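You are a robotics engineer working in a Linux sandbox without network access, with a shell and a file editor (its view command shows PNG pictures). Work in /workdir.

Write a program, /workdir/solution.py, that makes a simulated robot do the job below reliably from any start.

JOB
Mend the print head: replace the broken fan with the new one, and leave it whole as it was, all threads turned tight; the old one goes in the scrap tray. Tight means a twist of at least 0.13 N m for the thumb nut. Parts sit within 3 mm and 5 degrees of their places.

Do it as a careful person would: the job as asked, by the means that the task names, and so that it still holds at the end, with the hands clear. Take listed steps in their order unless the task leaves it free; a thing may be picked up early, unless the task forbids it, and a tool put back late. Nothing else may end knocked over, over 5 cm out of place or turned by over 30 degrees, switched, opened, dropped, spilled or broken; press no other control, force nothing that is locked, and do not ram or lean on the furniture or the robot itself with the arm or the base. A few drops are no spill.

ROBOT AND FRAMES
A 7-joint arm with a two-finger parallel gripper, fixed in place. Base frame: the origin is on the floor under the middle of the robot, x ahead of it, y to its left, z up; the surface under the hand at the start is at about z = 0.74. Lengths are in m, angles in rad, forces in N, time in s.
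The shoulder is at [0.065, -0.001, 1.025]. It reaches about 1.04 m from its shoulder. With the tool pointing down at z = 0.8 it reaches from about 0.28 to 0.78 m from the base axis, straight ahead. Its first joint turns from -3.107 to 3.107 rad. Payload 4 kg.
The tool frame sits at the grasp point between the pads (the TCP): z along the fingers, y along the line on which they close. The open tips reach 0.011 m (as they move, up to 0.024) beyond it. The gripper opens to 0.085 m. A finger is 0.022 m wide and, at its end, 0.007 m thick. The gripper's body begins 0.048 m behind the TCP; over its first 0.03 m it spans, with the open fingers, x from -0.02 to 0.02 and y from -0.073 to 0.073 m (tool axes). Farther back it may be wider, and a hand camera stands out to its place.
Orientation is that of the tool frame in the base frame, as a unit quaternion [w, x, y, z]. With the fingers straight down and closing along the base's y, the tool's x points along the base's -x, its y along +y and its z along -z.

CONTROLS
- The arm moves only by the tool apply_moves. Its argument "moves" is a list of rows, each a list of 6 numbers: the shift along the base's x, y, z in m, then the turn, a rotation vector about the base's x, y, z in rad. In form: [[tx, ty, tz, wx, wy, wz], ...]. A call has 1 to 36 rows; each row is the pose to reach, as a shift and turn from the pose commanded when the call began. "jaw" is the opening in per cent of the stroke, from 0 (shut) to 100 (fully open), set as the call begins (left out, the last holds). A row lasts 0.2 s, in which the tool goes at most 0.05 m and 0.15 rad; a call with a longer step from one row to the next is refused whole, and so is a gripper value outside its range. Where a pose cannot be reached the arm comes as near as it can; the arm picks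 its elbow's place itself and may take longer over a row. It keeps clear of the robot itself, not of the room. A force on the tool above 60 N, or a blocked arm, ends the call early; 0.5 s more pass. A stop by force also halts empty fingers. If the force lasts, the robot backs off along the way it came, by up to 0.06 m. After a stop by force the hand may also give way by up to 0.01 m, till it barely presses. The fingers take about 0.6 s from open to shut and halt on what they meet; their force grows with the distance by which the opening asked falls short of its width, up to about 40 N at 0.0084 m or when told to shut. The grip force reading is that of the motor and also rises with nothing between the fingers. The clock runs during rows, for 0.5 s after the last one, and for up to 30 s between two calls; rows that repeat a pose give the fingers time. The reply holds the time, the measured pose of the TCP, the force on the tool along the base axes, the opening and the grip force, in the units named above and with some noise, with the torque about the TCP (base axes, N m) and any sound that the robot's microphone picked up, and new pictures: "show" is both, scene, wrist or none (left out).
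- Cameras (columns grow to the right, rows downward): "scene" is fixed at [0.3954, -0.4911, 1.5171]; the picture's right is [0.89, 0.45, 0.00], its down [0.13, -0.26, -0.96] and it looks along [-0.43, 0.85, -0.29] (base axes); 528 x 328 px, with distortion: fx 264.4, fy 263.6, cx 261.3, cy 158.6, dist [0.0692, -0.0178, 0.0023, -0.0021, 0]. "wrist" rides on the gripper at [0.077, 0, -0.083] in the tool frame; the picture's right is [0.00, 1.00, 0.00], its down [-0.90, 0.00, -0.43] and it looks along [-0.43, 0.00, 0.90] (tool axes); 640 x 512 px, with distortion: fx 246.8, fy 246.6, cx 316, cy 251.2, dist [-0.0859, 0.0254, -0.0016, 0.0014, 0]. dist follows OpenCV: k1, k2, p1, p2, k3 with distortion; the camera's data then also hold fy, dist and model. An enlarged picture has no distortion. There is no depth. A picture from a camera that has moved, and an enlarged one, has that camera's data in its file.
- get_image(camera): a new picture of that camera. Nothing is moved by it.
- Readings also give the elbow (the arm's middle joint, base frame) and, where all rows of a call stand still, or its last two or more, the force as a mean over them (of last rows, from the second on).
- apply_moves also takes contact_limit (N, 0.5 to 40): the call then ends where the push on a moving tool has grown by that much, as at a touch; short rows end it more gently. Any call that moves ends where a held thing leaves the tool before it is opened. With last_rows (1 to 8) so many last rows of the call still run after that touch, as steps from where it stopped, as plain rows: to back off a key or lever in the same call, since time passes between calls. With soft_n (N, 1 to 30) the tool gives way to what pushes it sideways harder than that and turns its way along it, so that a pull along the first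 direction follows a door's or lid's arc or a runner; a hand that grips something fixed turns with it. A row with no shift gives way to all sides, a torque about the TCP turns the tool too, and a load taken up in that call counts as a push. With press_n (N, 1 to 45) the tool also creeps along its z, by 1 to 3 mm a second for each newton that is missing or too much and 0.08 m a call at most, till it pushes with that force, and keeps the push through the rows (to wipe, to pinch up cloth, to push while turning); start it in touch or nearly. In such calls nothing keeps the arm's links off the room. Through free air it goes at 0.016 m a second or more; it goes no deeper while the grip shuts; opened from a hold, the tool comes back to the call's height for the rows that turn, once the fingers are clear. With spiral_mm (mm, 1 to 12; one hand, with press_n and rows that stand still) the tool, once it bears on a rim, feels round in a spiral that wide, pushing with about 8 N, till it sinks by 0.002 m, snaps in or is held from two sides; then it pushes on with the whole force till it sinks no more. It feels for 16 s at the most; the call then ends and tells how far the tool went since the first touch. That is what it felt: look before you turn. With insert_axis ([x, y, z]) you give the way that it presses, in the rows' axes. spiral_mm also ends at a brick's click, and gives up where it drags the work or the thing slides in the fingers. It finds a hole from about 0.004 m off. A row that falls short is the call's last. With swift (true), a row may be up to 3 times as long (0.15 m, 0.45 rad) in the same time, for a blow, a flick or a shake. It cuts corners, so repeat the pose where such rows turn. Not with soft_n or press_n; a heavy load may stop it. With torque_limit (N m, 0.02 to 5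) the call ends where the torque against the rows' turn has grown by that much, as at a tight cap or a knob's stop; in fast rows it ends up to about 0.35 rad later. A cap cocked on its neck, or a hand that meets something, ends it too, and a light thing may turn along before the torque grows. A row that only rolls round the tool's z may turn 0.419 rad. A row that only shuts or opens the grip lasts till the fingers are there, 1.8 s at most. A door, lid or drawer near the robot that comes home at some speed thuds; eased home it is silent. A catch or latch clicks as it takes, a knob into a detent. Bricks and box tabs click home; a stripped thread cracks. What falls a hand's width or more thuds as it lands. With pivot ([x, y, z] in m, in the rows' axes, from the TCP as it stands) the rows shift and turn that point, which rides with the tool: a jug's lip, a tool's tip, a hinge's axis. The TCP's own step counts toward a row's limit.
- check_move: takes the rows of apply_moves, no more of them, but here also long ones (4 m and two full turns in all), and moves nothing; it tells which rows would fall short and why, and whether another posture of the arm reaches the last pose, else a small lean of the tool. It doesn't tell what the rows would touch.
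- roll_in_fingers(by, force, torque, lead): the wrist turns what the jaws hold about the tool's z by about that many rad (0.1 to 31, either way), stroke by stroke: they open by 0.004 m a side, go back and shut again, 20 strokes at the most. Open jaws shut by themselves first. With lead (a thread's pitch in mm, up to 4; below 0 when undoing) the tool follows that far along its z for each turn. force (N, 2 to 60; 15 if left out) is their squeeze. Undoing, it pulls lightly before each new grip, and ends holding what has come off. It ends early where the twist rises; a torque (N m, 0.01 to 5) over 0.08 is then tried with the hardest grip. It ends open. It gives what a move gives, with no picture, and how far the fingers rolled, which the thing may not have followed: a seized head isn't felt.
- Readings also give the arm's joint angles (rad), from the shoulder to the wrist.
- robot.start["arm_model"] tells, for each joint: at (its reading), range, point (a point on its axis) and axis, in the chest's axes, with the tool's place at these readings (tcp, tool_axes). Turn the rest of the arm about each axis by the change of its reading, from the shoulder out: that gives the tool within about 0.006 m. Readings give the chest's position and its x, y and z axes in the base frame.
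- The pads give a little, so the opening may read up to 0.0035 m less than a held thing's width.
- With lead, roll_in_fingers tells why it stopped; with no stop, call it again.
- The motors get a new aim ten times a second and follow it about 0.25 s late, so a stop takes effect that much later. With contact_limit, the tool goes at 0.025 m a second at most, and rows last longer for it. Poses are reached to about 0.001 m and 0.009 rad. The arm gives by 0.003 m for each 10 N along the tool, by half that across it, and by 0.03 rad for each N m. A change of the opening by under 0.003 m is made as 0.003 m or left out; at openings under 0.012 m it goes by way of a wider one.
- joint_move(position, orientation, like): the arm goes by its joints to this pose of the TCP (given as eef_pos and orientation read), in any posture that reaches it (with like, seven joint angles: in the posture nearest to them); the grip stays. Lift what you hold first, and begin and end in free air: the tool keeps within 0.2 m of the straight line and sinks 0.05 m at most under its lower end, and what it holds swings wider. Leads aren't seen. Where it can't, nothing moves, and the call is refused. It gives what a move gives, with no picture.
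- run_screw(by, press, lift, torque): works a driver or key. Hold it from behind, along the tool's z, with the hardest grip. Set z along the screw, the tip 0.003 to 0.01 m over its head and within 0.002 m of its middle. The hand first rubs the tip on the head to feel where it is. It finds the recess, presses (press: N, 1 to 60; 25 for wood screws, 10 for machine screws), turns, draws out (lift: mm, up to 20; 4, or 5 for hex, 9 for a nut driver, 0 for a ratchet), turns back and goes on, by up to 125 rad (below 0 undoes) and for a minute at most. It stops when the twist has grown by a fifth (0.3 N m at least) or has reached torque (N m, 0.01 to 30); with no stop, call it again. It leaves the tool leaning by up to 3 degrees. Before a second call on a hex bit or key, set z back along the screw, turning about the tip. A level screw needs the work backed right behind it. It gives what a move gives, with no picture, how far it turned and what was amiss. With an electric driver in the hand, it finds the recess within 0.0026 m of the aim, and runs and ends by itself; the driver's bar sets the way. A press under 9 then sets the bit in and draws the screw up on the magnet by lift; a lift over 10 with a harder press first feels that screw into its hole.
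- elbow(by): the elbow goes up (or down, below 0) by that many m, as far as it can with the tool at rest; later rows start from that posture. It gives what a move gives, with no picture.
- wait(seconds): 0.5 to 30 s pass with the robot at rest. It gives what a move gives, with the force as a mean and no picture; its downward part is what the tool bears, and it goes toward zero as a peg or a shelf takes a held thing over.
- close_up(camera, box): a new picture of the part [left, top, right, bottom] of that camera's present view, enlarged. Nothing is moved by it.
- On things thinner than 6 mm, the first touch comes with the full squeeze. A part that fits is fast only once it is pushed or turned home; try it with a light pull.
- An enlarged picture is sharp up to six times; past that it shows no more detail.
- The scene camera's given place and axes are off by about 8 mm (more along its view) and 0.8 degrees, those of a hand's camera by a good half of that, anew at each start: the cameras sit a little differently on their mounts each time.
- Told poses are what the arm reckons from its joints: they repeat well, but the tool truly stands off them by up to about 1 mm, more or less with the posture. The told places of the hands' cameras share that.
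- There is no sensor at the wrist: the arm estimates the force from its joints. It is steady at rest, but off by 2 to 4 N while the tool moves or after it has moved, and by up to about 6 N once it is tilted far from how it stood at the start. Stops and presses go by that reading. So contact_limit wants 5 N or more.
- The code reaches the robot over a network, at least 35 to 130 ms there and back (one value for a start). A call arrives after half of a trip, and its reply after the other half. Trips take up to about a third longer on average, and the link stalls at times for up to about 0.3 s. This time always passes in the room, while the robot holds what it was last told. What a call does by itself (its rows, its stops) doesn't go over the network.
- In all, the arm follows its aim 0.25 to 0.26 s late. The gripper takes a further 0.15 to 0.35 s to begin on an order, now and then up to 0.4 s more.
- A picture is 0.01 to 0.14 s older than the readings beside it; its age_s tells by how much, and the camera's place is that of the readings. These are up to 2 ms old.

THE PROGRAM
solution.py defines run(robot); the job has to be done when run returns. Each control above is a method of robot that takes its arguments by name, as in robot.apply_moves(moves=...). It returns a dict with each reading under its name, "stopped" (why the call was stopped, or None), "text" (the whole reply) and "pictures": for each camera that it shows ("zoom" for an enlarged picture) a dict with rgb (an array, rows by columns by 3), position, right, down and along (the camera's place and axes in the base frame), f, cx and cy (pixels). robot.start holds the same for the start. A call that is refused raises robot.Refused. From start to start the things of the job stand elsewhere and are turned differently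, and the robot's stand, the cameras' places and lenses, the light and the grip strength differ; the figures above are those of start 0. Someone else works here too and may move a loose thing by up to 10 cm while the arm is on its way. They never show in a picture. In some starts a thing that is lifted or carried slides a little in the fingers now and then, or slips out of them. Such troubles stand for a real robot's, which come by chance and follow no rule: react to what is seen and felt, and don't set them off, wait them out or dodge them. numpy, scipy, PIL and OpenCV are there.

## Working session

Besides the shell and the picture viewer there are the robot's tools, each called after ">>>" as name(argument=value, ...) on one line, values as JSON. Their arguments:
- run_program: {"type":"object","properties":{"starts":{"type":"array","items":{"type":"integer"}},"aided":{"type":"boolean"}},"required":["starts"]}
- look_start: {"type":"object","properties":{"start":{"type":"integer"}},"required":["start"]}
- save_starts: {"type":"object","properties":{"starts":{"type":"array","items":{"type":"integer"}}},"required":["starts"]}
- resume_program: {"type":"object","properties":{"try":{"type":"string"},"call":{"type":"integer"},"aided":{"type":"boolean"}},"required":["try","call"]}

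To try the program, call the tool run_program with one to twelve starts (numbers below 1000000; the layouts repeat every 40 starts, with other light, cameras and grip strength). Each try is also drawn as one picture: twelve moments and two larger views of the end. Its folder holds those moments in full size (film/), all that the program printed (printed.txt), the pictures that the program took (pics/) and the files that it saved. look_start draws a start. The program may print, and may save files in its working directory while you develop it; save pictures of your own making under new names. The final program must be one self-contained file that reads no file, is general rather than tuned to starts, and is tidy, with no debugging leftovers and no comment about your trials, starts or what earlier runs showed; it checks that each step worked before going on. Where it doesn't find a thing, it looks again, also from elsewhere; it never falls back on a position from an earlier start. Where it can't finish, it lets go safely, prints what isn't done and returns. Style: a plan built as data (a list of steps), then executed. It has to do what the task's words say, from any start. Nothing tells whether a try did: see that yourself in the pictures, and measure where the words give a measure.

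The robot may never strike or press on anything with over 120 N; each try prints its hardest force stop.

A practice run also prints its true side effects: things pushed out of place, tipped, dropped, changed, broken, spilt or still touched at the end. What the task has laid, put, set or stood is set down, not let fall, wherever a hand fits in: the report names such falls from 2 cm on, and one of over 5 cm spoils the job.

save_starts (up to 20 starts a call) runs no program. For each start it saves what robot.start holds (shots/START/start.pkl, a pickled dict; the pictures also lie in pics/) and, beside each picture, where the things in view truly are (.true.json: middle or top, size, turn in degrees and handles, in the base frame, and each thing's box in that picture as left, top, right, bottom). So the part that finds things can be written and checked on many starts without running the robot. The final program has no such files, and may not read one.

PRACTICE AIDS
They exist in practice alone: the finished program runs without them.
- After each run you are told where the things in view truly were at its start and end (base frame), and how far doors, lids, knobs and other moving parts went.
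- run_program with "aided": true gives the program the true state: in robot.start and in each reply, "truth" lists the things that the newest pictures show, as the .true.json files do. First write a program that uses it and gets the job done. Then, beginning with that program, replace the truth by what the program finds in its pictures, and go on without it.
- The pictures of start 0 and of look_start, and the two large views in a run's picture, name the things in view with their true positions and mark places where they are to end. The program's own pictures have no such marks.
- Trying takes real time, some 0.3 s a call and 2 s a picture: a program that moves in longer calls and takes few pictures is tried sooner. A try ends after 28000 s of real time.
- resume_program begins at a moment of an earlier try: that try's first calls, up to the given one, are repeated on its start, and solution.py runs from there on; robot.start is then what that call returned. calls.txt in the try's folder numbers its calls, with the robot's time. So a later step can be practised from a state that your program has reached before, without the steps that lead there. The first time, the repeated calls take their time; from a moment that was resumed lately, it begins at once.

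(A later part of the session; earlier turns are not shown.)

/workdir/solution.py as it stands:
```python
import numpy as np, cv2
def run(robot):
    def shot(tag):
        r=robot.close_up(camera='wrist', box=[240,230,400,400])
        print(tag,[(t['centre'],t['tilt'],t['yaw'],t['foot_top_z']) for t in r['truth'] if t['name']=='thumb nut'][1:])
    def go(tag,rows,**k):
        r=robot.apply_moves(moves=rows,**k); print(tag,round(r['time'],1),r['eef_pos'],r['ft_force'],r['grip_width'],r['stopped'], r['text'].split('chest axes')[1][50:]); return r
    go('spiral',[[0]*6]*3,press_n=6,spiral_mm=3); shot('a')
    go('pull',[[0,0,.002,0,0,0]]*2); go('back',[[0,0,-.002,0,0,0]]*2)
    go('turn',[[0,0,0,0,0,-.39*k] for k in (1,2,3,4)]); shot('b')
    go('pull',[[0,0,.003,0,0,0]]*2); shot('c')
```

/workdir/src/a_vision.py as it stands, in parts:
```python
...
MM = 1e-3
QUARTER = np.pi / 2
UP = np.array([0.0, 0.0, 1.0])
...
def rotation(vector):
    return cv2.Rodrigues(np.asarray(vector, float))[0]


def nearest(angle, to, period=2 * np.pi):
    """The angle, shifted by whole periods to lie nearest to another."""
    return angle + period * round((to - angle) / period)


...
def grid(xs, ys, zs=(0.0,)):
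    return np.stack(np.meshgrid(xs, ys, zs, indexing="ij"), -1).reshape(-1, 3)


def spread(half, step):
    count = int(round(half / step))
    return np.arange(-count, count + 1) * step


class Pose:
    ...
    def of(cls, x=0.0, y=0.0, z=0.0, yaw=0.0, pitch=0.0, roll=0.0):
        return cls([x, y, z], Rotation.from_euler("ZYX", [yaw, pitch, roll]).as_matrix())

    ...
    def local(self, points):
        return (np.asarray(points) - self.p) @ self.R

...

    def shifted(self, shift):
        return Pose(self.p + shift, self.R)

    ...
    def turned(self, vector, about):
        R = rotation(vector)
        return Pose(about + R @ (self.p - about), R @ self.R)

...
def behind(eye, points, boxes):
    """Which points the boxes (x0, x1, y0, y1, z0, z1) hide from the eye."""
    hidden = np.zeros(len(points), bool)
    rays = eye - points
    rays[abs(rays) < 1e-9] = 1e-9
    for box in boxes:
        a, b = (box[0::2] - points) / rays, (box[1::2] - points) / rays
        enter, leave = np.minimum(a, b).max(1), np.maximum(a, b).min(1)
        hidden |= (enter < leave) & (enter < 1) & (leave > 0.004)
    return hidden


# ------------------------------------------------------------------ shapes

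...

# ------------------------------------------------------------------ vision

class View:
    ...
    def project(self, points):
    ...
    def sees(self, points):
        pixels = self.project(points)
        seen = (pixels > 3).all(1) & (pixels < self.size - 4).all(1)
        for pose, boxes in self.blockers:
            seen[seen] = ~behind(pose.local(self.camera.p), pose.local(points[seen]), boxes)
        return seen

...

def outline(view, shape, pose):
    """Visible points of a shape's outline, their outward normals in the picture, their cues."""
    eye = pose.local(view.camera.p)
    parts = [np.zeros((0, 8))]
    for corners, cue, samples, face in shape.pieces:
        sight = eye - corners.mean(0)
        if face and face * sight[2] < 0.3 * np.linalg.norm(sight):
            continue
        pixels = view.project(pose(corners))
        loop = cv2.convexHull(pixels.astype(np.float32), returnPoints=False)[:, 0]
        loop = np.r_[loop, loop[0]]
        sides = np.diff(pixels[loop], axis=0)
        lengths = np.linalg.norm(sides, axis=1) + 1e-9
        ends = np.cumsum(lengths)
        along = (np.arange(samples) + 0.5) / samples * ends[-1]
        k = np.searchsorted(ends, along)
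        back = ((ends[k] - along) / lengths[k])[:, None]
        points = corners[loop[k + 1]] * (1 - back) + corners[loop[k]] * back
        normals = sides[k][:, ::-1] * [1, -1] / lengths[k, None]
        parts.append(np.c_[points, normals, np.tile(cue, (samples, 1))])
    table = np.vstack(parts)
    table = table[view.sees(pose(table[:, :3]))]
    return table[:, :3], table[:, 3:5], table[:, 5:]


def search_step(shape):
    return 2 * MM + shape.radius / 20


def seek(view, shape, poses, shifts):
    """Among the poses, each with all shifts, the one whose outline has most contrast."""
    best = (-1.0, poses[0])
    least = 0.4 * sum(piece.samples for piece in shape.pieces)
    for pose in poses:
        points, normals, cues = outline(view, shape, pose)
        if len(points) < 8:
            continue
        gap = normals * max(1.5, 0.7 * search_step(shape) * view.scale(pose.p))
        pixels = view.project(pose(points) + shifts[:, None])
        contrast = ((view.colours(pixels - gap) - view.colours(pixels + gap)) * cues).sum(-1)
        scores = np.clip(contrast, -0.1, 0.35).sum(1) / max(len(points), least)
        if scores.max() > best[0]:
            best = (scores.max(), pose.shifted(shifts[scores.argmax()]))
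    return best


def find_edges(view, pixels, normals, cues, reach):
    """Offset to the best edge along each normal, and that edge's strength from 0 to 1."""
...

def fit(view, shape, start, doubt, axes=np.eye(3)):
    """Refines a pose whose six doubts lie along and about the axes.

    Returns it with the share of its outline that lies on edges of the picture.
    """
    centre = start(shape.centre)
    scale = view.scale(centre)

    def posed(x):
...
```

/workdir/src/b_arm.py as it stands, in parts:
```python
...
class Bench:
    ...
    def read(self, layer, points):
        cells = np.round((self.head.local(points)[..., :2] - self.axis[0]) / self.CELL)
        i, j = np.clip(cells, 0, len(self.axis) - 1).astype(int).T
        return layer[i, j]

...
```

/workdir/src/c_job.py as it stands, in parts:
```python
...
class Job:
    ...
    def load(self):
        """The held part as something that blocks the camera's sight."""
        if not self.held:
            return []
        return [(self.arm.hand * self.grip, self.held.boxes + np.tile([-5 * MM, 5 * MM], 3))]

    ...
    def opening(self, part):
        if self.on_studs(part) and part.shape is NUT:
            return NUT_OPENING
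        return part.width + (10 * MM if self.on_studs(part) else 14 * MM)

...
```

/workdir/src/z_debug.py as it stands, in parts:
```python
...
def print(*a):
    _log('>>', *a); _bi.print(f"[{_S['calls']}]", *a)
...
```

View /workdir/pics/a.png

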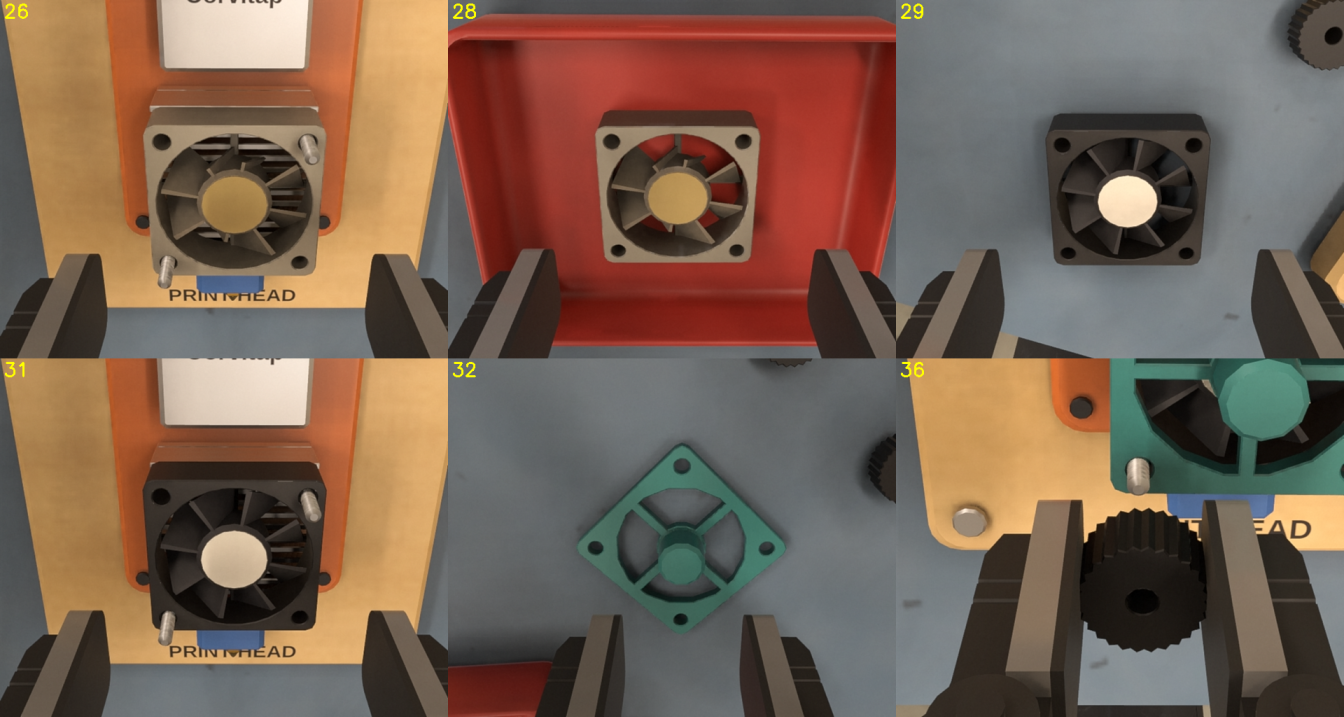

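```bash
cd /workdir && python3 - <<'E'
import pickle,numpy as np
s=pickle.load(open('shots/0/start.pkl','rb')); print(s['arm_model']['range'])
E
cp -r src src_v1
python3 - <<'E'
p='/workdir/src/a_vision.py'; s=open(p).read()
a=s.index("# ------------------------------------------------------------------ shapes")
b=s.index("# ------------------------------------------------------------------ vision")
s=s[:a]+'''def gaps(boxes, points):
    """How far each point lies outside each box, along x, y and z."""
    return np.maximum(np.maximum(boxes[:, None, 0::2] - points, points - boxes[:, None, 1::2]), 0)


def box_points(boxes, count=5):
    return np.vstack([grid(*(np.linspace(box[k], box[k + 1], count) for k in (0, 2, 4)))
                      for box in boxes])


# ------------------------------------------------------------------ shapes

# Directions in log colour in which a thing exceeds its surroundings.
DARK = np.array([-0.5, -0.5, -0.5])
TEAL = np.array([-0.7, 0.7, 0.0])
RED = np.array([1.0, -1.0, 0.0])
WARM = np.array([0.7, 0.0, -0.7])

# A convex piece of a shape: a part of its body (face 0) or a mark on its top (1) or underside (-1).
Piece = namedtuple("Piece", "corners cue samples face")
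Shape = namedtuple("Shape", "pieces centre radius symmetry cues")


def slab(x0, x1, y0, y1, rounding, levels, cue, samples, face=0):
    """A prism on a rounded rectangle, given in mm."""
    angles = (np.arange(32) + 0.5) * np.pi / 16
    cos, sin = np.cos(angles), np.sin(angles)
    x = np.where(cos > 0, x1 - rounding, x0 + rounding) + 1.004 * rounding * cos
    y = np.where(sin > 0, y1 - rounding, y0 + rounding) + 1.004 * rounding * sin
    corners = np.vstack([np.c_[x, y, np.full(32, z)] for z in levels])
    return Piece(corners * MM, cue, samples, face)


def disc(x, y, r, levels, cue, samples, face=0):
    return slab(x - r, x + r, y - r, y + r, r, levels, cue, samples, face)


FAN_MARKS = [disc(0, 0, 9.56, [15], -DARK, 28, 1)] + [
    disc(x, y, 2.4, [level], DARK, 8, face)
    for x in (-20, 20) for y in (-20, 20) for level, face in ((15, 1), (0, -1))]

HEAD = Shape(
    [slab(-75.2, 75.2, -75.1, 90.2, 8, [0.5, 16], WARM, 80),
     slab(-39.9, 39.9, -34.9, 79.9, 6, [20.5, 23], RED, 70, 1),
     *[disc(x, y, 3.9, [19.5, 21], -WARM, 10, 1) for x in (-63, 63) for y in (-62.8, 78)],
     *[disc(x, y, 2.7, [25, 26], DARK, 10, 1) for x in (-33, 33) for y in (-27, 70)]],
    np.array([0, 7.5, 18]) * MM, 90 * MM, 1, [WARM])
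TRAY = Shape([slab(-65, 65, -55, 55, 7, [1, 27], RED, 100)], UP * 14 * MM, 65 * MM, 2, [RED])
NUT = Shape(
    [disc(0, 0, 9.74, [4, 13], DARK, 48), disc(0, 0, 7.3, [0.3, 5], DARK, 30),
     disc(0, 0, 2.4, [13.2], DARK, 14, 1), disc(0, 0, 2.4, [0], DARK, 14, -1)],
    UP * 7.5 * MM, 10 * MM, 0, [DARK])
GUARD = Shape(
    [slab(-25.4, 25.4, -25.4, 25.4, 3.5, [0.8, 4], TEAL, 100), disc(0, 0, 7, [4, 16], TEAL, 24),
     disc(0, 0, 6.8, [16], TEAL - DARK / 2, 20, 1)],
    UP * 3 * MM, 28 * MM, 4, [TEAL])
NEW_FAN = Shape(
    [slab(-25, 25, -25, 25, 3.4, [0.6, 15], DARK, 72), *FAN_MARKS],
    UP * 7.5 * MM, 28 * MM, 4, [DARK])
OLD_FAN = Shape(
    [disc(0, 0, 22.5, [15], DARK, 40, 1), disc(0, 0, 22.5, [0], DARK, 40, -1), *FAN_MARKS],
    UP * 7.5 * MM, 28 * MM, 4, [WARM, DARK])

# Solids as boxes. The head: board, plate, heat sink, motor, hot end and the two studs.
HEAD_BOXES = np.array([[-75, 75, -75, 90, 0, 18], [-40, 40, -35, 80, 18, 24],
                       [-25, 25, -25, 25, 27, 44], [-22, 22, 36, 80, 27, 48],
                       [-12, 12, -54, -26, 27, 44], [-23, -17, -23, -17, 44, 71],
                       [17, 23, 17, 23, 44, 71]]) * MM
TRAY_BOXES = np.array([[-65, 65, -55, -48, 0, 28], [-65, 65, 48, 55, 0, 28],
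                       [-65, -58, -55, 55, 0, 28], [58, 65, -55, 55, 0, 28],
                       [-58, 58, -48, 48, 0, 4]]) * MM
NUT_BOXES = np.array([[-9.7, 9.7, -9.7, 9.7, 0, 13]]) * MM
GUARD_BOXES = np.array([[-25.4, 25.4, -25.4, 25.4, 0, 4], [-7, 7, -7, 7, 4, 16]]) * MM
FAN_BOXES = np.array([[-25, 25, -25, 25, 0, 15]]) * MM
CAMERA_BOX = np.array([-100, -40, -25, 25, 62, 110]) * MM


def tip_depth(width):
    """How far the fingertips reach beyond the TCP at an opening."""
    return np.interp(width, [0.021, 0.036, 0.051, 0.068, 0.085],
                     [0.0239, 0.0228, 0.0205, 0.0166, 0.0108])


def hand_boxes(width):
    """The gripper as boxes in the hand's frame."""
    y, z = width / 2, -tip_depth(width)
    left = np.array([[-0.0115, 0.0115, y + 0.001, y + 0.008, z, z + 0.04],
                     [-0.009, 0.009, y + 0.007, y + 0.018, z + 0.004, z + 0.04],
                     [-0.02, 0.02, y + 0.001, y + 0.035, z + 0.036, 0.08]])
    right = left[:, [0, 1, 3, 2, 4, 5]] * [1, 1, -1, -1, 1, 1]
    return np.vstack([left, right, [-0.03, 0.03, -0.045, 0.045, 0.045, 0.08],
                      [-0.045, 0.045, -0.045, 0.045, 0.08, 0.2]])


def hand_points(width):
    return box_points(np.vstack([hand_boxes(width), CAMERA_BOX]))


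'''+s[b:]
a=s.index("def outline(view"); b=s.index("def search_step")
s=s[:a]+'''def outline(view, shape, pose):
    """Visible points of a shape's outline, their outward normals in the picture, their cues."""
    eye = pose.local(view.camera.p)
    rows, body = [np.zeros((0, 9))], []
    for corners, cue, samples, face in shape.pieces:
        sight = eye - corners.mean(0)
        if face and face * sight[2] < 0.3 * np.linalg.norm(sight):
            continue
        pixels = view.project(pose(corners))
        loop = cv2.convexHull(pixels.astype(np.float32), returnPoints=False)[:, 0]
        loop = np.append(loop, loop[0])
        sides = np.diff(pixels[loop], axis=0)
        lengths = np.linalg.norm(sides, axis=1) + 1e-9
        normals = sides[:, ::-1] * [1, -1] / lengths[:, None]
        ends = np.cumsum(lengths)
        along = (np.arange(samples) + 0.5) / samples * ends[-1]
        k = np.searchsorted(ends, along)
        back = ((ends[k] - along) / lengths[k])[:, None]
        points = corners[loop[k + 1]] * (1 - back) + corners[loop[k]] * back
        rows.append(np.hstack([points, normals[k], np.tile([*cue, face], (samples, 1))]))
        if not face:
            body.append((normals, (pixels[loop[1:]] * normals).sum(1)))
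    table = np.vstack(rows)
    pixels = view.project(pose(table[:, :3]))
    keep = view.sees(pose(table[:, :3]))
    for normals, limits in body:
        inside = (pixels @ normals.T - limits).max(1) < -0.3 * MM * view.scale(pose.p)
        keep &= ~inside | (table[:, 8] != 0)
    return table[keep, :3], table[keep, 3:5], table[keep, 5:8]


def usual_samples(shape):
    return sum(piece.samples for piece in shape.pieces if piece.face >= 0)


'''+s[b:]
s=s.replace("    least = 0.4 * sum(piece.samples for piece in shape.pieces)\n","    least = 0.4 * usual_samples(shape)\n")
a=s.index("def fit(view"); 
s=s[:a]+'''# A fitted pose; the share of its outline that lies on edges; how much of the pictures it explains.
Match = namedtuple("Match", "pose share merit")


def fit(views, shape, start, doubt, axes=np.eye(3)):
    """Refines a pose whose six doubts lie along and about the axes."""
    centre = start(shape.centre)

    def posed(x):
        twist = x * doubt
        return start.turned(axes @ twist[3:], centre).shifted(axes @ twist[:3])

    def misses(x):
        pose = posed(x)
        return np.concatenate([((view.project(pose(points)) - edges) * normals).sum(1)
                               for view, points, normals, edges in traces])

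    x = np.zeros(6)
    for narrowing in (1.2, 0.8, 0.5, 0.3, 0.25, 0.25):
        traces, strength, scale = [], [], []
        for view in views:
            points, normals, cues = outline(view, shape, posed(x))
            if len(points) >= 12:
                pixels = view.project(posed(x)(points))
                reach = max(2, int(narrowing * search_step(shape) * view.scale(centre)))
                offsets, found = find_edges(view, pixels, normals, cues, reach)
                traces.append((view, points, normals, pixels + normals * offsets[:, None]))
                strength += list(found)
                scale += [view.scale(centre)] * len(found)
        if not traces:
            return Match(start, 0.0, 0.0)
        strength, scale, miss = np.array(strength), np.array(scale), misses(x)
        tolerance = np.maximum(0.8, narrowing * search_step(shape) * scale / 5)
        slopes = np.column_stack([(misses(x + 0.01 * e) - miss) / 0.01 for e in np.eye(6)])
        step, weight = np.zeros(6), strength
        for _ in range(5):
            step = np.linalg.solve(slopes.T * weight @ slopes + np.eye(6),
                                   -slopes.T * weight @ miss - x)
            weight = strength / (1 + ((miss + slopes @ step) / tolerance) ** 2)
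        x = x + step
    agree = (abs(misses(x)) < np.maximum(1.0, 0.5 * MM * scale)) & (strength > 0.3)
    share = agree.sum() / max(len(agree), 0.3 * usual_samples(shape) * len(views))
    return Match(posed(x), share, (agree - 0.4).sum())


def headings(shape, spacing=None):
    """The turns about a shape's own axis that a search has to try."""
    if not shape.symmetry:
        return np.zeros(1)
    spacing = spacing or 1.3 * search_step(shape) / shape.radius
    return np.arange(0, 2 * np.pi / shape.symmetry, spacing)


def attitudes(shape, centre, spacing=None):
    """Poses of a shape about its centre: upright, or tumbled every way in steps of the spacing."""
    leans = [np.zeros(3)]
    for tilt in np.linspace(0, np.pi, 1 + 2 * round(QUARTER / spacing))[1:] if spacing else ():
        count = max(1, round(2 * np.pi * np.sin(tilt) / spacing))
        leans += [tilt * direction(2 * np.pi * k / count) for k in range(count)]
    spins = [Pose.of(*-shape.centre).turned(UP * yaw, np.zeros(3))
             for yaw in headings(shape, spacing)]
    return [Pose(centre, rotation(lean)) * spin for lean in leans for spin in spins]


def ranked(view, shape, poses, shifts):
    """Each pose at its best shift, with its contrast, the best first."""
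    return sorted((seek(view, shape, [pose], shifts) for pose in poses), key=lambda f: -f[0])


def blobs(view, shape, level, count):
    """Places at a height where the picture shows a patch of the shape's colour and size."""
    cell = max(2.5 * MM, shape.radius / 10)
    axis = spread(0.6, cell)
    points = grid(axis, axis) + [*view.camera.p[:2], level]
    seen = view.sees(points).reshape(len(axis), -1)
    colours = view.colours(view.project(points))

    def mean(values, radius):
        weight, total = (cv2.GaussianBlur(m.astype(np.float32), (0, 0), radius / cell)
                         for m in (seen, values.reshape(seen.shape) * seen))
        return total / (weight + 0.02)

    responses = [(mean(colours @ cue, 0.55 * shape.radius)
                  - mean(colours @ cue, 1.4 * shape.radius)) * seen for cue in shape.cues]
    places, strengths = [], []
    for response in responses:
        peaks = response == ndimage.maximum_filter(response, int(1.5 * shape.radius / cell))
        peaks &= response > 0.02
        places += list(points[peaks.ravel()])
        strengths += list(response[peaks])
    return [places[k] for k in np.argsort(strengths)[::-1][:count]]
'''
s=s.replace('''def nearest(angle''','''def direction(bearing):
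    return np.array([np.cos(bearing), np.sin(bearing), 0.0])


def nearest(angle''')
s=s.replace('''    def shifted(self, shift):''','''    def upright(self):
        return Pose.of(*self.p, self.yaw)

    def backed(self, distance):
        return self.shifted(self.R[:, 2] * distance)

    def shifted(self, shift):''')
s=s.replace("    return hidden\n\n\ndef gaps","    return hidden\n\n\ndef gaps")
open(p,'w').write(s)
E
sed -n 100,125p src/a_vision.py
```

```text
[[-3.05433, 3.05433], [-2.19911, 2.19911], [-3.05433, 3.05433], [0.03491, 2.53073], [-3.05433, 3.05433], [-2.04204, 2.04204], [-3.05433, 3.05433]]

    def turned(self, vector, about):
        R = rotation(vector)
        return Pose(about + R @ (self.p - about), R @ self.R)

    def nudged(self, twist):
        """Shifted and turned a little along and about its own axes."""
        return self * Pose(twist[:3], rotation(twist[3:]))


def behind(eye, points, boxes):
    """Which points the boxes (x0, x1, y0, y1, z0, z1) hide from the eye."""
    hidden = np.zeros(len(points), bool)
    rays = eye - points
    rays[abs(rays) < 1e-9] = 1e-9
    for box in boxes:
        a, b = (box[0::2] - points) / rays, (box[1::2] - points) / rays
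        enter, leave = np.minimum(a, b).max(1), np.maximum(a, b).min(1)
        hidden |= (enter < leave) & (enter < 1) & (leave > 0.004)
    return hidden


def gaps(boxes, points):
    """How far each point lies outside each box, along x, y and z."""
    return np.maximum(np.maximum(boxes[:, None, 0::2] - points, points - boxes[:, None, 1::2]), 0)
```

```bash
cd /workdir && ls -la . src dev && cat build.sh && cat src/a_vision.py
```

```text
.:
total 44
drwxr-xr-x  9 agent agent 4096 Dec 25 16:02 .
drwxr-xr-x 22 root  root  4096 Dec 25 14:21 ..
-rwxr-xr-x  1 agent agent  217 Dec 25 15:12 build.sh
drwxr-xr-x  2 agent agent 4096 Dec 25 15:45 dev
drwxr-xr-x  2 agent agent 4096 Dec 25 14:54 pics
drwxr-xr-x 33 agent agent 4096 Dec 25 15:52 runs
drwxr-xr-x 42 agent agent 4096 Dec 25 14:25 shots
-rw-r--r--  1 agent agent  692 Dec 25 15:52 solution.py
drwxr-xr-x  2 agent agent 4096 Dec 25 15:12 src
drwxr-xr-x  2 agent agent 4096 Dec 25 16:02 src_v1
drwxr-xr-x  3 agent agent 4096 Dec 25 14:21 start0

dev:
total 108
drwxr-xr-x 2 agent agent 4096 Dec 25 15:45 .
drwxr-xr-x 9 agent agent 4096 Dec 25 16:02 ..
-rw-r--r-- 1 agent agent 1041 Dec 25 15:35 brief.py
-rw-r--r-- 1 agent agent  807 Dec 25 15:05 common.py
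-rw-r--r-- 1 agent agent 2292 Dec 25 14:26 lib0.py
-rw-r--r-- 1 agent agent 2894 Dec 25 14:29 lib1.py
-rw-r--r-- 1 agent agent 4069 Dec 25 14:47 lib2.py
-rw-r--r-- 1 agent agent  176 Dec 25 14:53 m0.npy
-rw-r--r-- 1 agent agent  176 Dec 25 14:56 m1.npy
-rw-r--r-- 1 agent agent  773 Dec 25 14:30 mont.py
-rw-r--r-- 1 agent agent  880 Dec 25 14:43 ortho0.py
-rw-r--r-- 1 agent agent 1902 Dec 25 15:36 p_torque.py
-rw-r--r-- 1 agent agent 1184 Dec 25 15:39 p_torque2.py
-rw-r--r-- 1 agent agent  706 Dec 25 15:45 show.py
-rw-r--r-- 1 agent agent  535 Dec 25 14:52 t1.py
-rw-r--r-- 1 agent agent 2121 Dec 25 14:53 t2.py
-rw-r--r-- 1 agent agent 2315 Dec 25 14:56 t3.py
-rw-r--r-- 1 agent agent  895 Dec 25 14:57 t4.py
-rw-r--r-- 1 agent agent 2875 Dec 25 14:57 t5.py
-rw-r--r-- 1 agent agent 1069 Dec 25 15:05 t6.py
-rw-r--r-- 1 agent agent 1021 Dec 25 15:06 t7.py
-rw-r--r-- 1 agent agent 1862 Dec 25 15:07 t8.py
-rw-r--r-- 1 agent agent  311 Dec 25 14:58 truth.py
-rw-r--r-- 1 agent agent 4477 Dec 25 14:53 vis0.py
-rw-r--r-- 1 agent agent 5880 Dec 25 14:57 vis1.py

src:
total 76
drwxr-xr-x 2 agent agent  4096 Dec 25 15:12 .
drwxr-xr-x 9 agent agent  4096 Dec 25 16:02 ..
-rw-r--r-- 1 agent agent 17954 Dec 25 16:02 a_vision.py
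-rw-r--r-- 1 agent agent  9340 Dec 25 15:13 b_arm.py
-rw-r--r-- 1 agent agent 30390 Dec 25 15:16 c_job.py
-rw-r--r-- 1 agent agent  3669 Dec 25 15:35 z_debug.py
#!/bin/bash
# build.sh final | debug
cd /workdir; cat src/a_vision.py src/b_arm.py src/c_job.py > solution.py
[ "$1" = final ] || cat src/z_debug.py $2 >> solution.py
python3 -c "import solution" && wc -l solution.py
"""Replaces the print head's broken fan with the new one.

Everything is found with the wrist camera, by fitting the outlines of the parts
to its pictures. The job itself is the list PLAN at the end of the file.

A part's frame has its origin in the middle of its underside. The head's frame
has its origin on the bench under the fan, with y toward the motor. The hand's
frame sits at the TCP, with z up along the fingers and x away from the camera.
"""
from collections import namedtuple

import cv2
import numpy as np
from scipy import ndimage
from scipy.optimize import least_squares
from scipy.spatial.transform import Rotation

MM = 1e-3
QUARTER = np.pi / 2
UP = np.array([0.0, 0.0, 1.0])
BENCH_HEIGHT = 0.74


class Trouble(Exception):
    """An attempt went wrong in a way that another attempt may mend."""


class Failure(Exception):
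    """The job cannot go on."""


# ---------------------------------------------------------------- geometry

def rotation(vector):
    return cv2.Rodrigues(np.asarray(vector, float))[0]


def direction(bearing):
    return np.array([np.cos(bearing), np.sin(bearing), 0.0])


def nearest(angle, to, period=2 * np.pi):
    """The angle, shifted by whole periods to lie nearest to another."""
    return angle + period * round((to - angle) / period)


def apart(a, b):
    """Horizontal distance between points."""
    return np.linalg.norm((np.asarray(a) - b)[..., :2], axis=-1)


def grid(xs, ys, zs=(0.0,)):
    return np.stack(np.meshgrid(xs, ys, zs, indexing="ij"), -1).reshape(-1, 3)


def spread(half, step):
    count = int(round(half / step))
    return np.arange(-count, count + 1) * step


class Pose:
    def __init__(self, p, R):
        self.p, self.R = np.array(p, float), R

    @classmethod
    def of(cls, x=0.0, y=0.0, z=0.0, yaw=0.0, pitch=0.0, roll=0.0):
        return cls([x, y, z], Rotation.from_euler("ZYX", [yaw, pitch, roll]).as_matrix())

    @property
    def yaw(self):
        return np.arctan2(-self.R[0, 1], self.R[1, 1])

    @property
    def tilt(self):
        return np.arccos(np.clip(self.R[2, 2], -1, 1))

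    def __call__(self, points):
        return np.asarray(points) @ self.R.T + self.p

    def __mul__(self, other):
        return Pose(self(other.p), self.R @ other.R)

    def local(self, points):
        return (np.asarray(points) - self.p) @ self.R

    def inverse(self):
        return Pose(-self.p @ self.R, self.R.T)

    def upright(self):
        return Pose.of(*self.p, self.yaw)

    def backed(self, distance):
        return self.shifted(self.R[:, 2] * distance)

    def shifted(self, shift):
        return Pose(self.p + shift, self.R)

    def raised(self, height):
        return self.shifted(UP * height)

    def turned(self, vector, about):
        R = rotation(vector)
        return Pose(about + R @ (self.p - about), R @ self.R)

    def nudged(self, twist):
        """Shifted and turned a little along and about its own axes."""
        return self * Pose(twist[:3], rotation(twist[3:]))


def behind(eye, points, boxes):
    """Which points the boxes (x0, x1, y0, y1, z0, z1) hide from the eye."""
    hidden = np.zeros(len(points), bool)
    rays = eye - points
    rays[abs(rays) < 1e-9] = 1e-9
    for box in boxes:
        a, b = (box[0::2] - points) / rays, (box[1::2] - points) / rays
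        enter, leave = np.minimum(a, b).max(1), np.maximum(a, b).min(1)
        hidden |= (enter < leave) & (enter < 1) & (leave > 0.004)
    return hidden


def gaps(boxes, points):
    """How far each point lies outside each box, along x, y and z."""
    return np.maximum(np.maximum(boxes[:, None, 0::2] - points, points - boxes[:, None, 1::2]), 0)


def box_points(boxes, count=5):
    return np.vstack([grid(*(np.linspace(box[k], box[k + 1], count) for k in (0, 2, 4)))
                      for box in boxes])


# ------------------------------------------------------------------ shapes

# Directions in log colour in which a thing exceeds its surroundings.
DARK = np.array([-0.5, -0.5, -0.5])
TEAL = np.array([-0.7, 0.7, 0.0])
RED = np.array([1.0, -1.0, 0.0])
WARM = np.array([0.7, 0.0, -0.7])

# A convex piece of a shape: a part of its body (face 0) or a mark on its top (1) or underside (-1).
Piece = namedtuple("Piece", "corners cue samples face")
Shape = namedtuple("Shape", "pieces centre radius symmetry cues")


def slab(x0, x1, y0, y1, rounding, levels, cue, samples, face=0):
    """A prism on a rounded rectangle, given in mm."""
    angles = (np.arange(32) + 0.5) * np.pi / 16
    cos, sin = np.cos(angles), np.sin(angles)
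    x = np.where(cos > 0, x1 - rounding, x0 + rounding) + 1.004 * rounding * cos
    y = np.where(sin > 0, y1 - rounding, y0 + rounding) + 1.004 * rounding * sin
    corners = np.vstack([np.c_[x, y, np.full(32, z)] for z in levels])
    return Piece(corners * MM, cue, samples, face)


def disc(x, y, r, levels, cue, samples, face=0):
    return slab(x - r, x + r, y - r, y + r, r, levels, cue, samples, face)


FAN_MARKS = [disc(0, 0, 9.56, [15], -DARK, 28, 1)] + [
    disc(x, y, 2.4, [level], DARK, 8, face)
    for x in (-20, 20) for y in (-20, 20) for level, face in ((15, 1), (0, -1))]

HEAD = Shape(
    [slab(-75.2, 75.2, -75.1, 90.2, 8, [0.5, 16], WARM, 80),
     slab(-39.9, 39.9, -34.9, 79.9, 6, [20.5, 23], RED, 70, 1),
     *[disc(x, y, 3.9, [19.5, 21], -WARM, 10, 1) for x in (-63, 63) for y in (-62.8, 78)],
     *[disc(x, y, 2.7, [25, 26], DARK, 10, 1) for x in (-33, 33) for y in (-27, 70)]],
    np.array([0, 7.5, 18]) * MM, 90 * MM, 1, [WARM])
TRAY = Shape([slab(-65, 65, -55, 55, 7, [1, 27], RED, 100)], UP * 14 * MM, 65 * MM, 2, [RED])
NUT = Shape(
    [disc(0, 0, 9.74, [4, 13], DARK, 48), disc(0, 0, 7.3, [0.3, 5], DARK, 30),
     disc(0, 0, 2.4, [13.2], DARK, 14, 1), disc(0, 0, 2.4, [0], DARK, 14, -1)],
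    UP * 7.5 * MM, 10 * MM, 0, [DARK])
GUARD = Shape(
    [slab(-25.4, 25.4, -25.4, 25.4, 3.5, [0.8, 4], TEAL, 100), disc(0, 0, 7, [4, 16], TEAL, 24),
     disc(0, 0, 6.8, [16], TEAL - DARK / 2, 20, 1)],
    UP * 3 * MM, 28 * MM, 4, [TEAL])
NEW_FAN = Shape(
    [slab(-25, 25, -25, 25, 3.4, [0.6, 15], DARK, 72), *FAN_MARKS],
    UP * 7.5 * MM, 28 * MM, 4, [DARK])
OLD_FAN = Shape(
    [disc(0, 0, 22.5, [15], DARK, 40, 1), disc(0, 0, 22.5, [0], DARK, 40, -1), *FAN_MARKS],
    UP * 7.5 * MM, 28 * MM, 4, [WARM, DARK])

# Solids as boxes. The head: board, plate, heat sink, motor, hot end and the two studs.
HEAD_BOXES = np.array([[-75, 75, -75, 90, 0, 18], [-40, 40, -35, 80, 18, 24],
                       [-25, 25, -25, 25, 27, 44], [-22, 22, 36, 80, 27, 48],
                       [-12, 12, -54, -26, 27, 44], [-23, -17, -23, -17, 44, 71],
                       [17, 23, 17, 23, 44, 71]]) * MM
TRAY_BOXES = np.array([[-65, 65, -55, -48, 0, 28], [-65, 65, 48, 55, 0, 28],
                       [-65, -58, -55, 55, 0, 28], [58, 65, -55, 55, 0, 28],
                       [-58, 58, -48, 48, 0, 4]]) * MM
NUT_BOXES = np.array([[-9.7, 9.7, -9.7, 9.7, 0, 13]]) * MM
GUARD_BOXES = np.array([[-25.4, 25.4, -25.4, 25.4, 0, 4], [-7, 7, -7, 7, 4, 16]]) * MM
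FAN_BOXES = np.array([[-25, 25, -25, 25, 0, 15]]) * MM
CAMERA_BOX = np.array([-100, -40, -25, 25, 62, 110]) * MM


def tip_depth(width):
    """How far the fingertips reach beyond the TCP at an opening."""
    return np.interp(width, [0.021, 0.036, 0.051, 0.068, 0.085],
                     [0.0239, 0.0228, 0.0205, 0.0166, 0.0108])


def hand_boxes(width):
    """The gripper as boxes in the hand's frame."""
    y, z = width / 2, -tip_depth(width)
    left = np.array([[-0.0115, 0.0115, y + 0.001, y + 0.008, z, z + 0.04],
                     [-0.009, 0.009, y + 0.007, y + 0.018, z + 0.004, z + 0.04],
                     [-0.02, 0.02, y + 0.001, y + 0.035, z + 0.036, 0.08]])
    right = left[:, [0, 1, 3, 2, 4, 5]] * [1, 1, -1, -1, 1, 1]
    return np.vstack([left, right, [-0.03, 0.03, -0.045, 0.045, 0.045, 0.08],
                      [-0.045, 0.045, -0.045, 0.045, 0.08, 0.2]])


def hand_points(width):
    return box_points(np.vstack([hand_boxes(width), CAMERA_BOX]))


# ------------------------------------------------------------------ vision

class View:
    """A picture, its camera, and the things (pose, boxes) that block its sight."""

    def __init__(self, picture, mount, blockers):
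        u, _, vt = np.linalg.svd(np.c_[picture["right"], picture["down"], picture["along"]])
        self.told = Pose(picture["position"], u @ vt)
        self.camera = self.told.nudged(mount)
        self.focal = np.array([picture["f"], picture.get("fy", picture["f"])])
        self.middle = np.array([picture["cx"], picture["cy"]])
        self.distortion = np.array(picture.get("dist", np.zeros(5)), float)
        self.image = cv2.GaussianBlur(np.log(picture["rgb"].astype(np.float32) + 12), (0, 0), 0.8)
        self.size = np.array(self.image.shape[1::-1])
        self.blockers = blockers

    def project(self, points):
        q = self.camera.local(points)
        depth = np.maximum(q[..., 2], 1e-3)
        x, y = q[..., 0] / depth, q[..., 1] / depth
        k1, k2, p1, p2, k3 = self.distortion
        r2 = np.minimum(x * x + y * y, 5.0)
        radial = 1 + r2 * (k1 + r2 * (k2 + r2 * k3))
        u = x * radial + 2 * p1 * x * y + p2 * (r2 + 2 * x * x)
        v = y * radial + 2 * p2 * x * y + p1 * (r2 + 2 * y * y)
        return np.stack([u, v], -1) * self.focal + self.middle

    def scale(self, point):
        """Pixels per metre at a point."""
        return self.focal[0] / max(self.camera.local(point)[2], 0.03)

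    def sees(self, points):
        pixels = self.project(points)
        seen = (pixels > 3).all(1) & (pixels < self.size - 4).all(1)
        for pose, boxes in self.blockers:
            seen[seen] = ~behind(pose.local(self.camera.p), pose.local(points[seen]), boxes)
        return seen

    def colours(self, pixels):
        flat = pixels.reshape(-1, 2).astype(np.float32)
        rows = np.pad(flat, ((0, -len(flat) % 1024), (0, 0))).reshape(-1, 1024, 2)
        values = cv2.remap(self.image, rows, None, cv2.INTER_LINEAR,
                           borderMode=cv2.BORDER_REPLICATE)
        return values.reshape(-1, 3)[:len(flat)].reshape(*pixels.shape[:-1], 3)


def outline(view, shape, pose):
    """Visible points of a shape's outline, their outward normals in the picture, their cues."""
    eye = pose.local(view.camera.p)
    rows, body = [np.zeros((0, 9))], []
    for corners, cue, samples, face in shape.pieces:
        sight = eye - corners.mean(0)
        if face and face * sight[2] < 0.3 * np.linalg.norm(sight):
            continue
        pixels = view.project(pose(corners))
        loop = cv2.convexHull(pixels.astype(np.float32), returnPoints=False)[:, 0]
        loop = np.append(loop, loop[0])
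        sides = np.diff(pixels[loop], axis=0)
        lengths = np.linalg.norm(sides, axis=1) + 1e-9
        normals = sides[:, ::-1] * [1, -1] / lengths[:, None]
        ends = np.cumsum(lengths)
        along = (np.arange(samples) + 0.5) / samples * ends[-1]
        k = np.searchsorted(ends, along)
        back = ((ends[k] - along) / lengths[k])[:, None]
        points = corners[loop[k + 1]] * (1 - back) + corners[loop[k]] * back
        rows.append(np.hstack([points, normals[k], np.tile([*cue, face], (samples, 1))]))
        if not face:
            body.append((normals, (pixels[loop[1:]] * normals).sum(1)))
    table = np.vstack(rows)
    pixels = view.project(pose(table[:, :3]))
    keep = view.sees(pose(table[:, :3]))
    for normals, limits in body:
        inside = (pixels @ normals.T - limits).max(1) < -0.3 * MM * view.scale(pose.p)
        keep &= ~inside | (table[:, 8] != 0)
    return table[keep, :3], table[keep, 3:5], table[keep, 5:8]


def usual_samples(shape):
    return sum(piece.samples for piece in shape.pieces if piece.face >= 0)


def search_step(shape):
    return 2 * MM + shape.radius / 20


def seek(view, shape, poses, shifts):
    """Among the poses, each with all shifts, the one whose outline has most contrast."""
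    best = (-1.0, poses[0])
    least = 0.4 * usual_samples(shape)
    for pose in poses:
        points, normals, cues = outline(view, shape, pose)
        if len(points) < 8:
            continue
        gap = normals * max(1.5, 0.7 * search_step(shape) * view.scale(pose.p))
        pixels = view.project(pose(points) + shifts[:, None])
        contrast = ((view.colours(pixels - gap) - view.colours(pixels + gap)) * cues).sum(-1)
        scores = np.clip(contrast, -0.1, 0.35).sum(1) / max(len(points), least)
        if scores.max() > best[0]:
            best = (scores.max(), pose.shifted(shifts[scores.argmax()]))
    return best


def find_edges(view, pixels, normals, cues, reach):
    """Offset to the best edge along each normal, and that edge's strength from 0 to 1."""
    offsets = np.arange(-reach - 2, reach + 3.0)
    lines = pixels[:, None] + offsets[:, None] * normals[:, None]
    aside = (normals[:, ::-1] * [1.2, -1.2])[:, None]
    colours = sum(view.colours(lines + k * aside) for k in (-1, 0, 1)) / 3
    profile = (colours * cues[:, None]).sum(-1)
    slope = profile[:, :-2] - profile[:, 2:]
    left, middle, right = slope[:, :-2], slope[:, 1:-1], slope[:, 2:]
    offsets = offsets[2:-2]
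    merit = np.where((middle >= left) & (middle > right), middle, 0)
    k = (merit * np.exp(-0.5 * (offsets / reach) ** 2)).argmax(1)
    a, b, c, strength = (m[np.arange(len(k)), k] for m in (left, middle, right, merit))
    fraction = np.clip(0.5 * (a - c) / np.minimum(a - 2 * b + c, -1e-6), -0.5, 0.5)
    return offsets[k] + fraction, np.where(strength > 0.04, np.minimum(strength / 0.2, 1), 0)


# A fitted pose; the share of its outline that lies on edges; how much of the pictures it explains.
Match = namedtuple("Match", "pose share merit")


def fit(views, shape, start, doubt, axes=np.eye(3)):
    """Refines a pose whose six doubts lie along and about the axes."""
    centre = start(shape.centre)

    def posed(x):
        twist = x * doubt
        return start.turned(axes @ twist[3:], centre).shifted(axes @ twist[:3])

    def misses(x):
        pose = posed(x)
        return np.concatenate([((view.project(pose(points)) - edges) * normals).sum(1)
                               for view, points, normals, edges in traces])

    x = np.zeros(6)
    for narrowing in (1.2, 0.8, 0.5, 0.3, 0.25, 0.25):
        traces, strength, scale = [], [], []
        for view in views:
            points, normals, cues = outline(view, shape, posed(x))
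            if len(points) >= 12:
                pixels = view.project(posed(x)(points))
                reach = max(2, int(narrowing * search_step(shape) * view.scale(centre)))
                offsets, found = find_edges(view, pixels, normals, cues, reach)
                traces.append((view, points, normals, pixels + normals * offsets[:, None]))
                strength += list(found)
                scale += [view.scale(centre)] * len(found)
        if not traces:
            return Match(start, 0.0, 0.0)
        strength, scale, miss = np.array(strength), np.array(scale), misses(x)
        tolerance = np.maximum(0.8, narrowing * search_step(shape) * scale / 5)
        slopes = np.column_stack([(misses(x + 0.01 * e) - miss) / 0.01 for e in np.eye(6)])
        step, weight = np.zeros(6), strength
        for _ in range(5):
            step = np.linalg.solve(slopes.T * weight @ slopes + np.eye(6),
                                   -slopes.T * weight @ miss - x)
            weight = strength / (1 + ((miss + slopes @ step) / tolerance) ** 2)
        x = x + step
    agree = (abs(misses(x)) < np.maximum(1.0, 0.5 * MM * scale)) & (strength > 0.3)
    share = agree.sum() / max(len(agree), 0.3 * usual_samples(shape) * len(views))
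    return Match(posed(x), share, (agree - 0.4).sum())


def headings(shape, spacing=None):
    """The turns about a shape's own axis that a search has to try."""
    if not shape.symmetry:
        return np.zeros(1)
    spacing = spacing or 1.3 * search_step(shape) / shape.radius
    return np.arange(0, 2 * np.pi / shape.symmetry, spacing)


def attitudes(shape, centre, spacing=None):
    """Poses of a shape about its centre: upright, or tumbled every way in steps of the spacing."""
    leans = [np.zeros(3)]
    for tilt in np.linspace(0, np.pi, 1 + 2 * round(QUARTER / spacing))[1:] if spacing else ():
        count = max(1, round(2 * np.pi * np.sin(tilt) / spacing))
        leans += [tilt * direction(2 * np.pi * k / count) for k in range(count)]
    spins = [Pose.of(*-shape.centre).turned(UP * yaw, np.zeros(3))
             for yaw in headings(shape, spacing)]
    return [Pose(centre, rotation(lean)) * spin for lean in leans for spin in spins]


def ranked(view, shape, poses, shifts):
    """Each pose at its best shift, with its contrast, the best first."""
    return sorted((seek(view, shape, [pose], shifts) for pose in poses), key=lambda f: -f[0])


def blobs(view, shape, level, count):
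    """Places at a height where the picture shows a patch of the shape's colour and size."""
    cell = max(2.5 * MM, shape.radius / 10)
    axis = spread(0.6, cell)
    points = grid(axis, axis) + [*view.camera.p[:2], level]
    seen = view.sees(points).reshape(len(axis), -1)
    colours = view.colours(view.project(points))

    def mean(values, radius):
        weight, total = (cv2.GaussianBlur(m.astype(np.float32), (0, 0), radius / cell)
                         for m in (seen, values.reshape(seen.shape) * seen))
        return total / (weight + 0.02)

    responses = [(mean(colours @ cue, 0.55 * shape.radius)
                  - mean(colours @ cue, 1.4 * shape.radius)) * seen for cue in shape.cues]
    places, strengths = [], []
    for response in responses:
        peaks = response == ndimage.maximum_filter(response, int(1.5 * shape.radius / cell))
        peaks &= response > 0.02
        places += list(points[peaks.ravel()])
        strengths += list(response[peaks])
    return [places[k] for k in np.argsort(strengths)[::-1][:count]]
```

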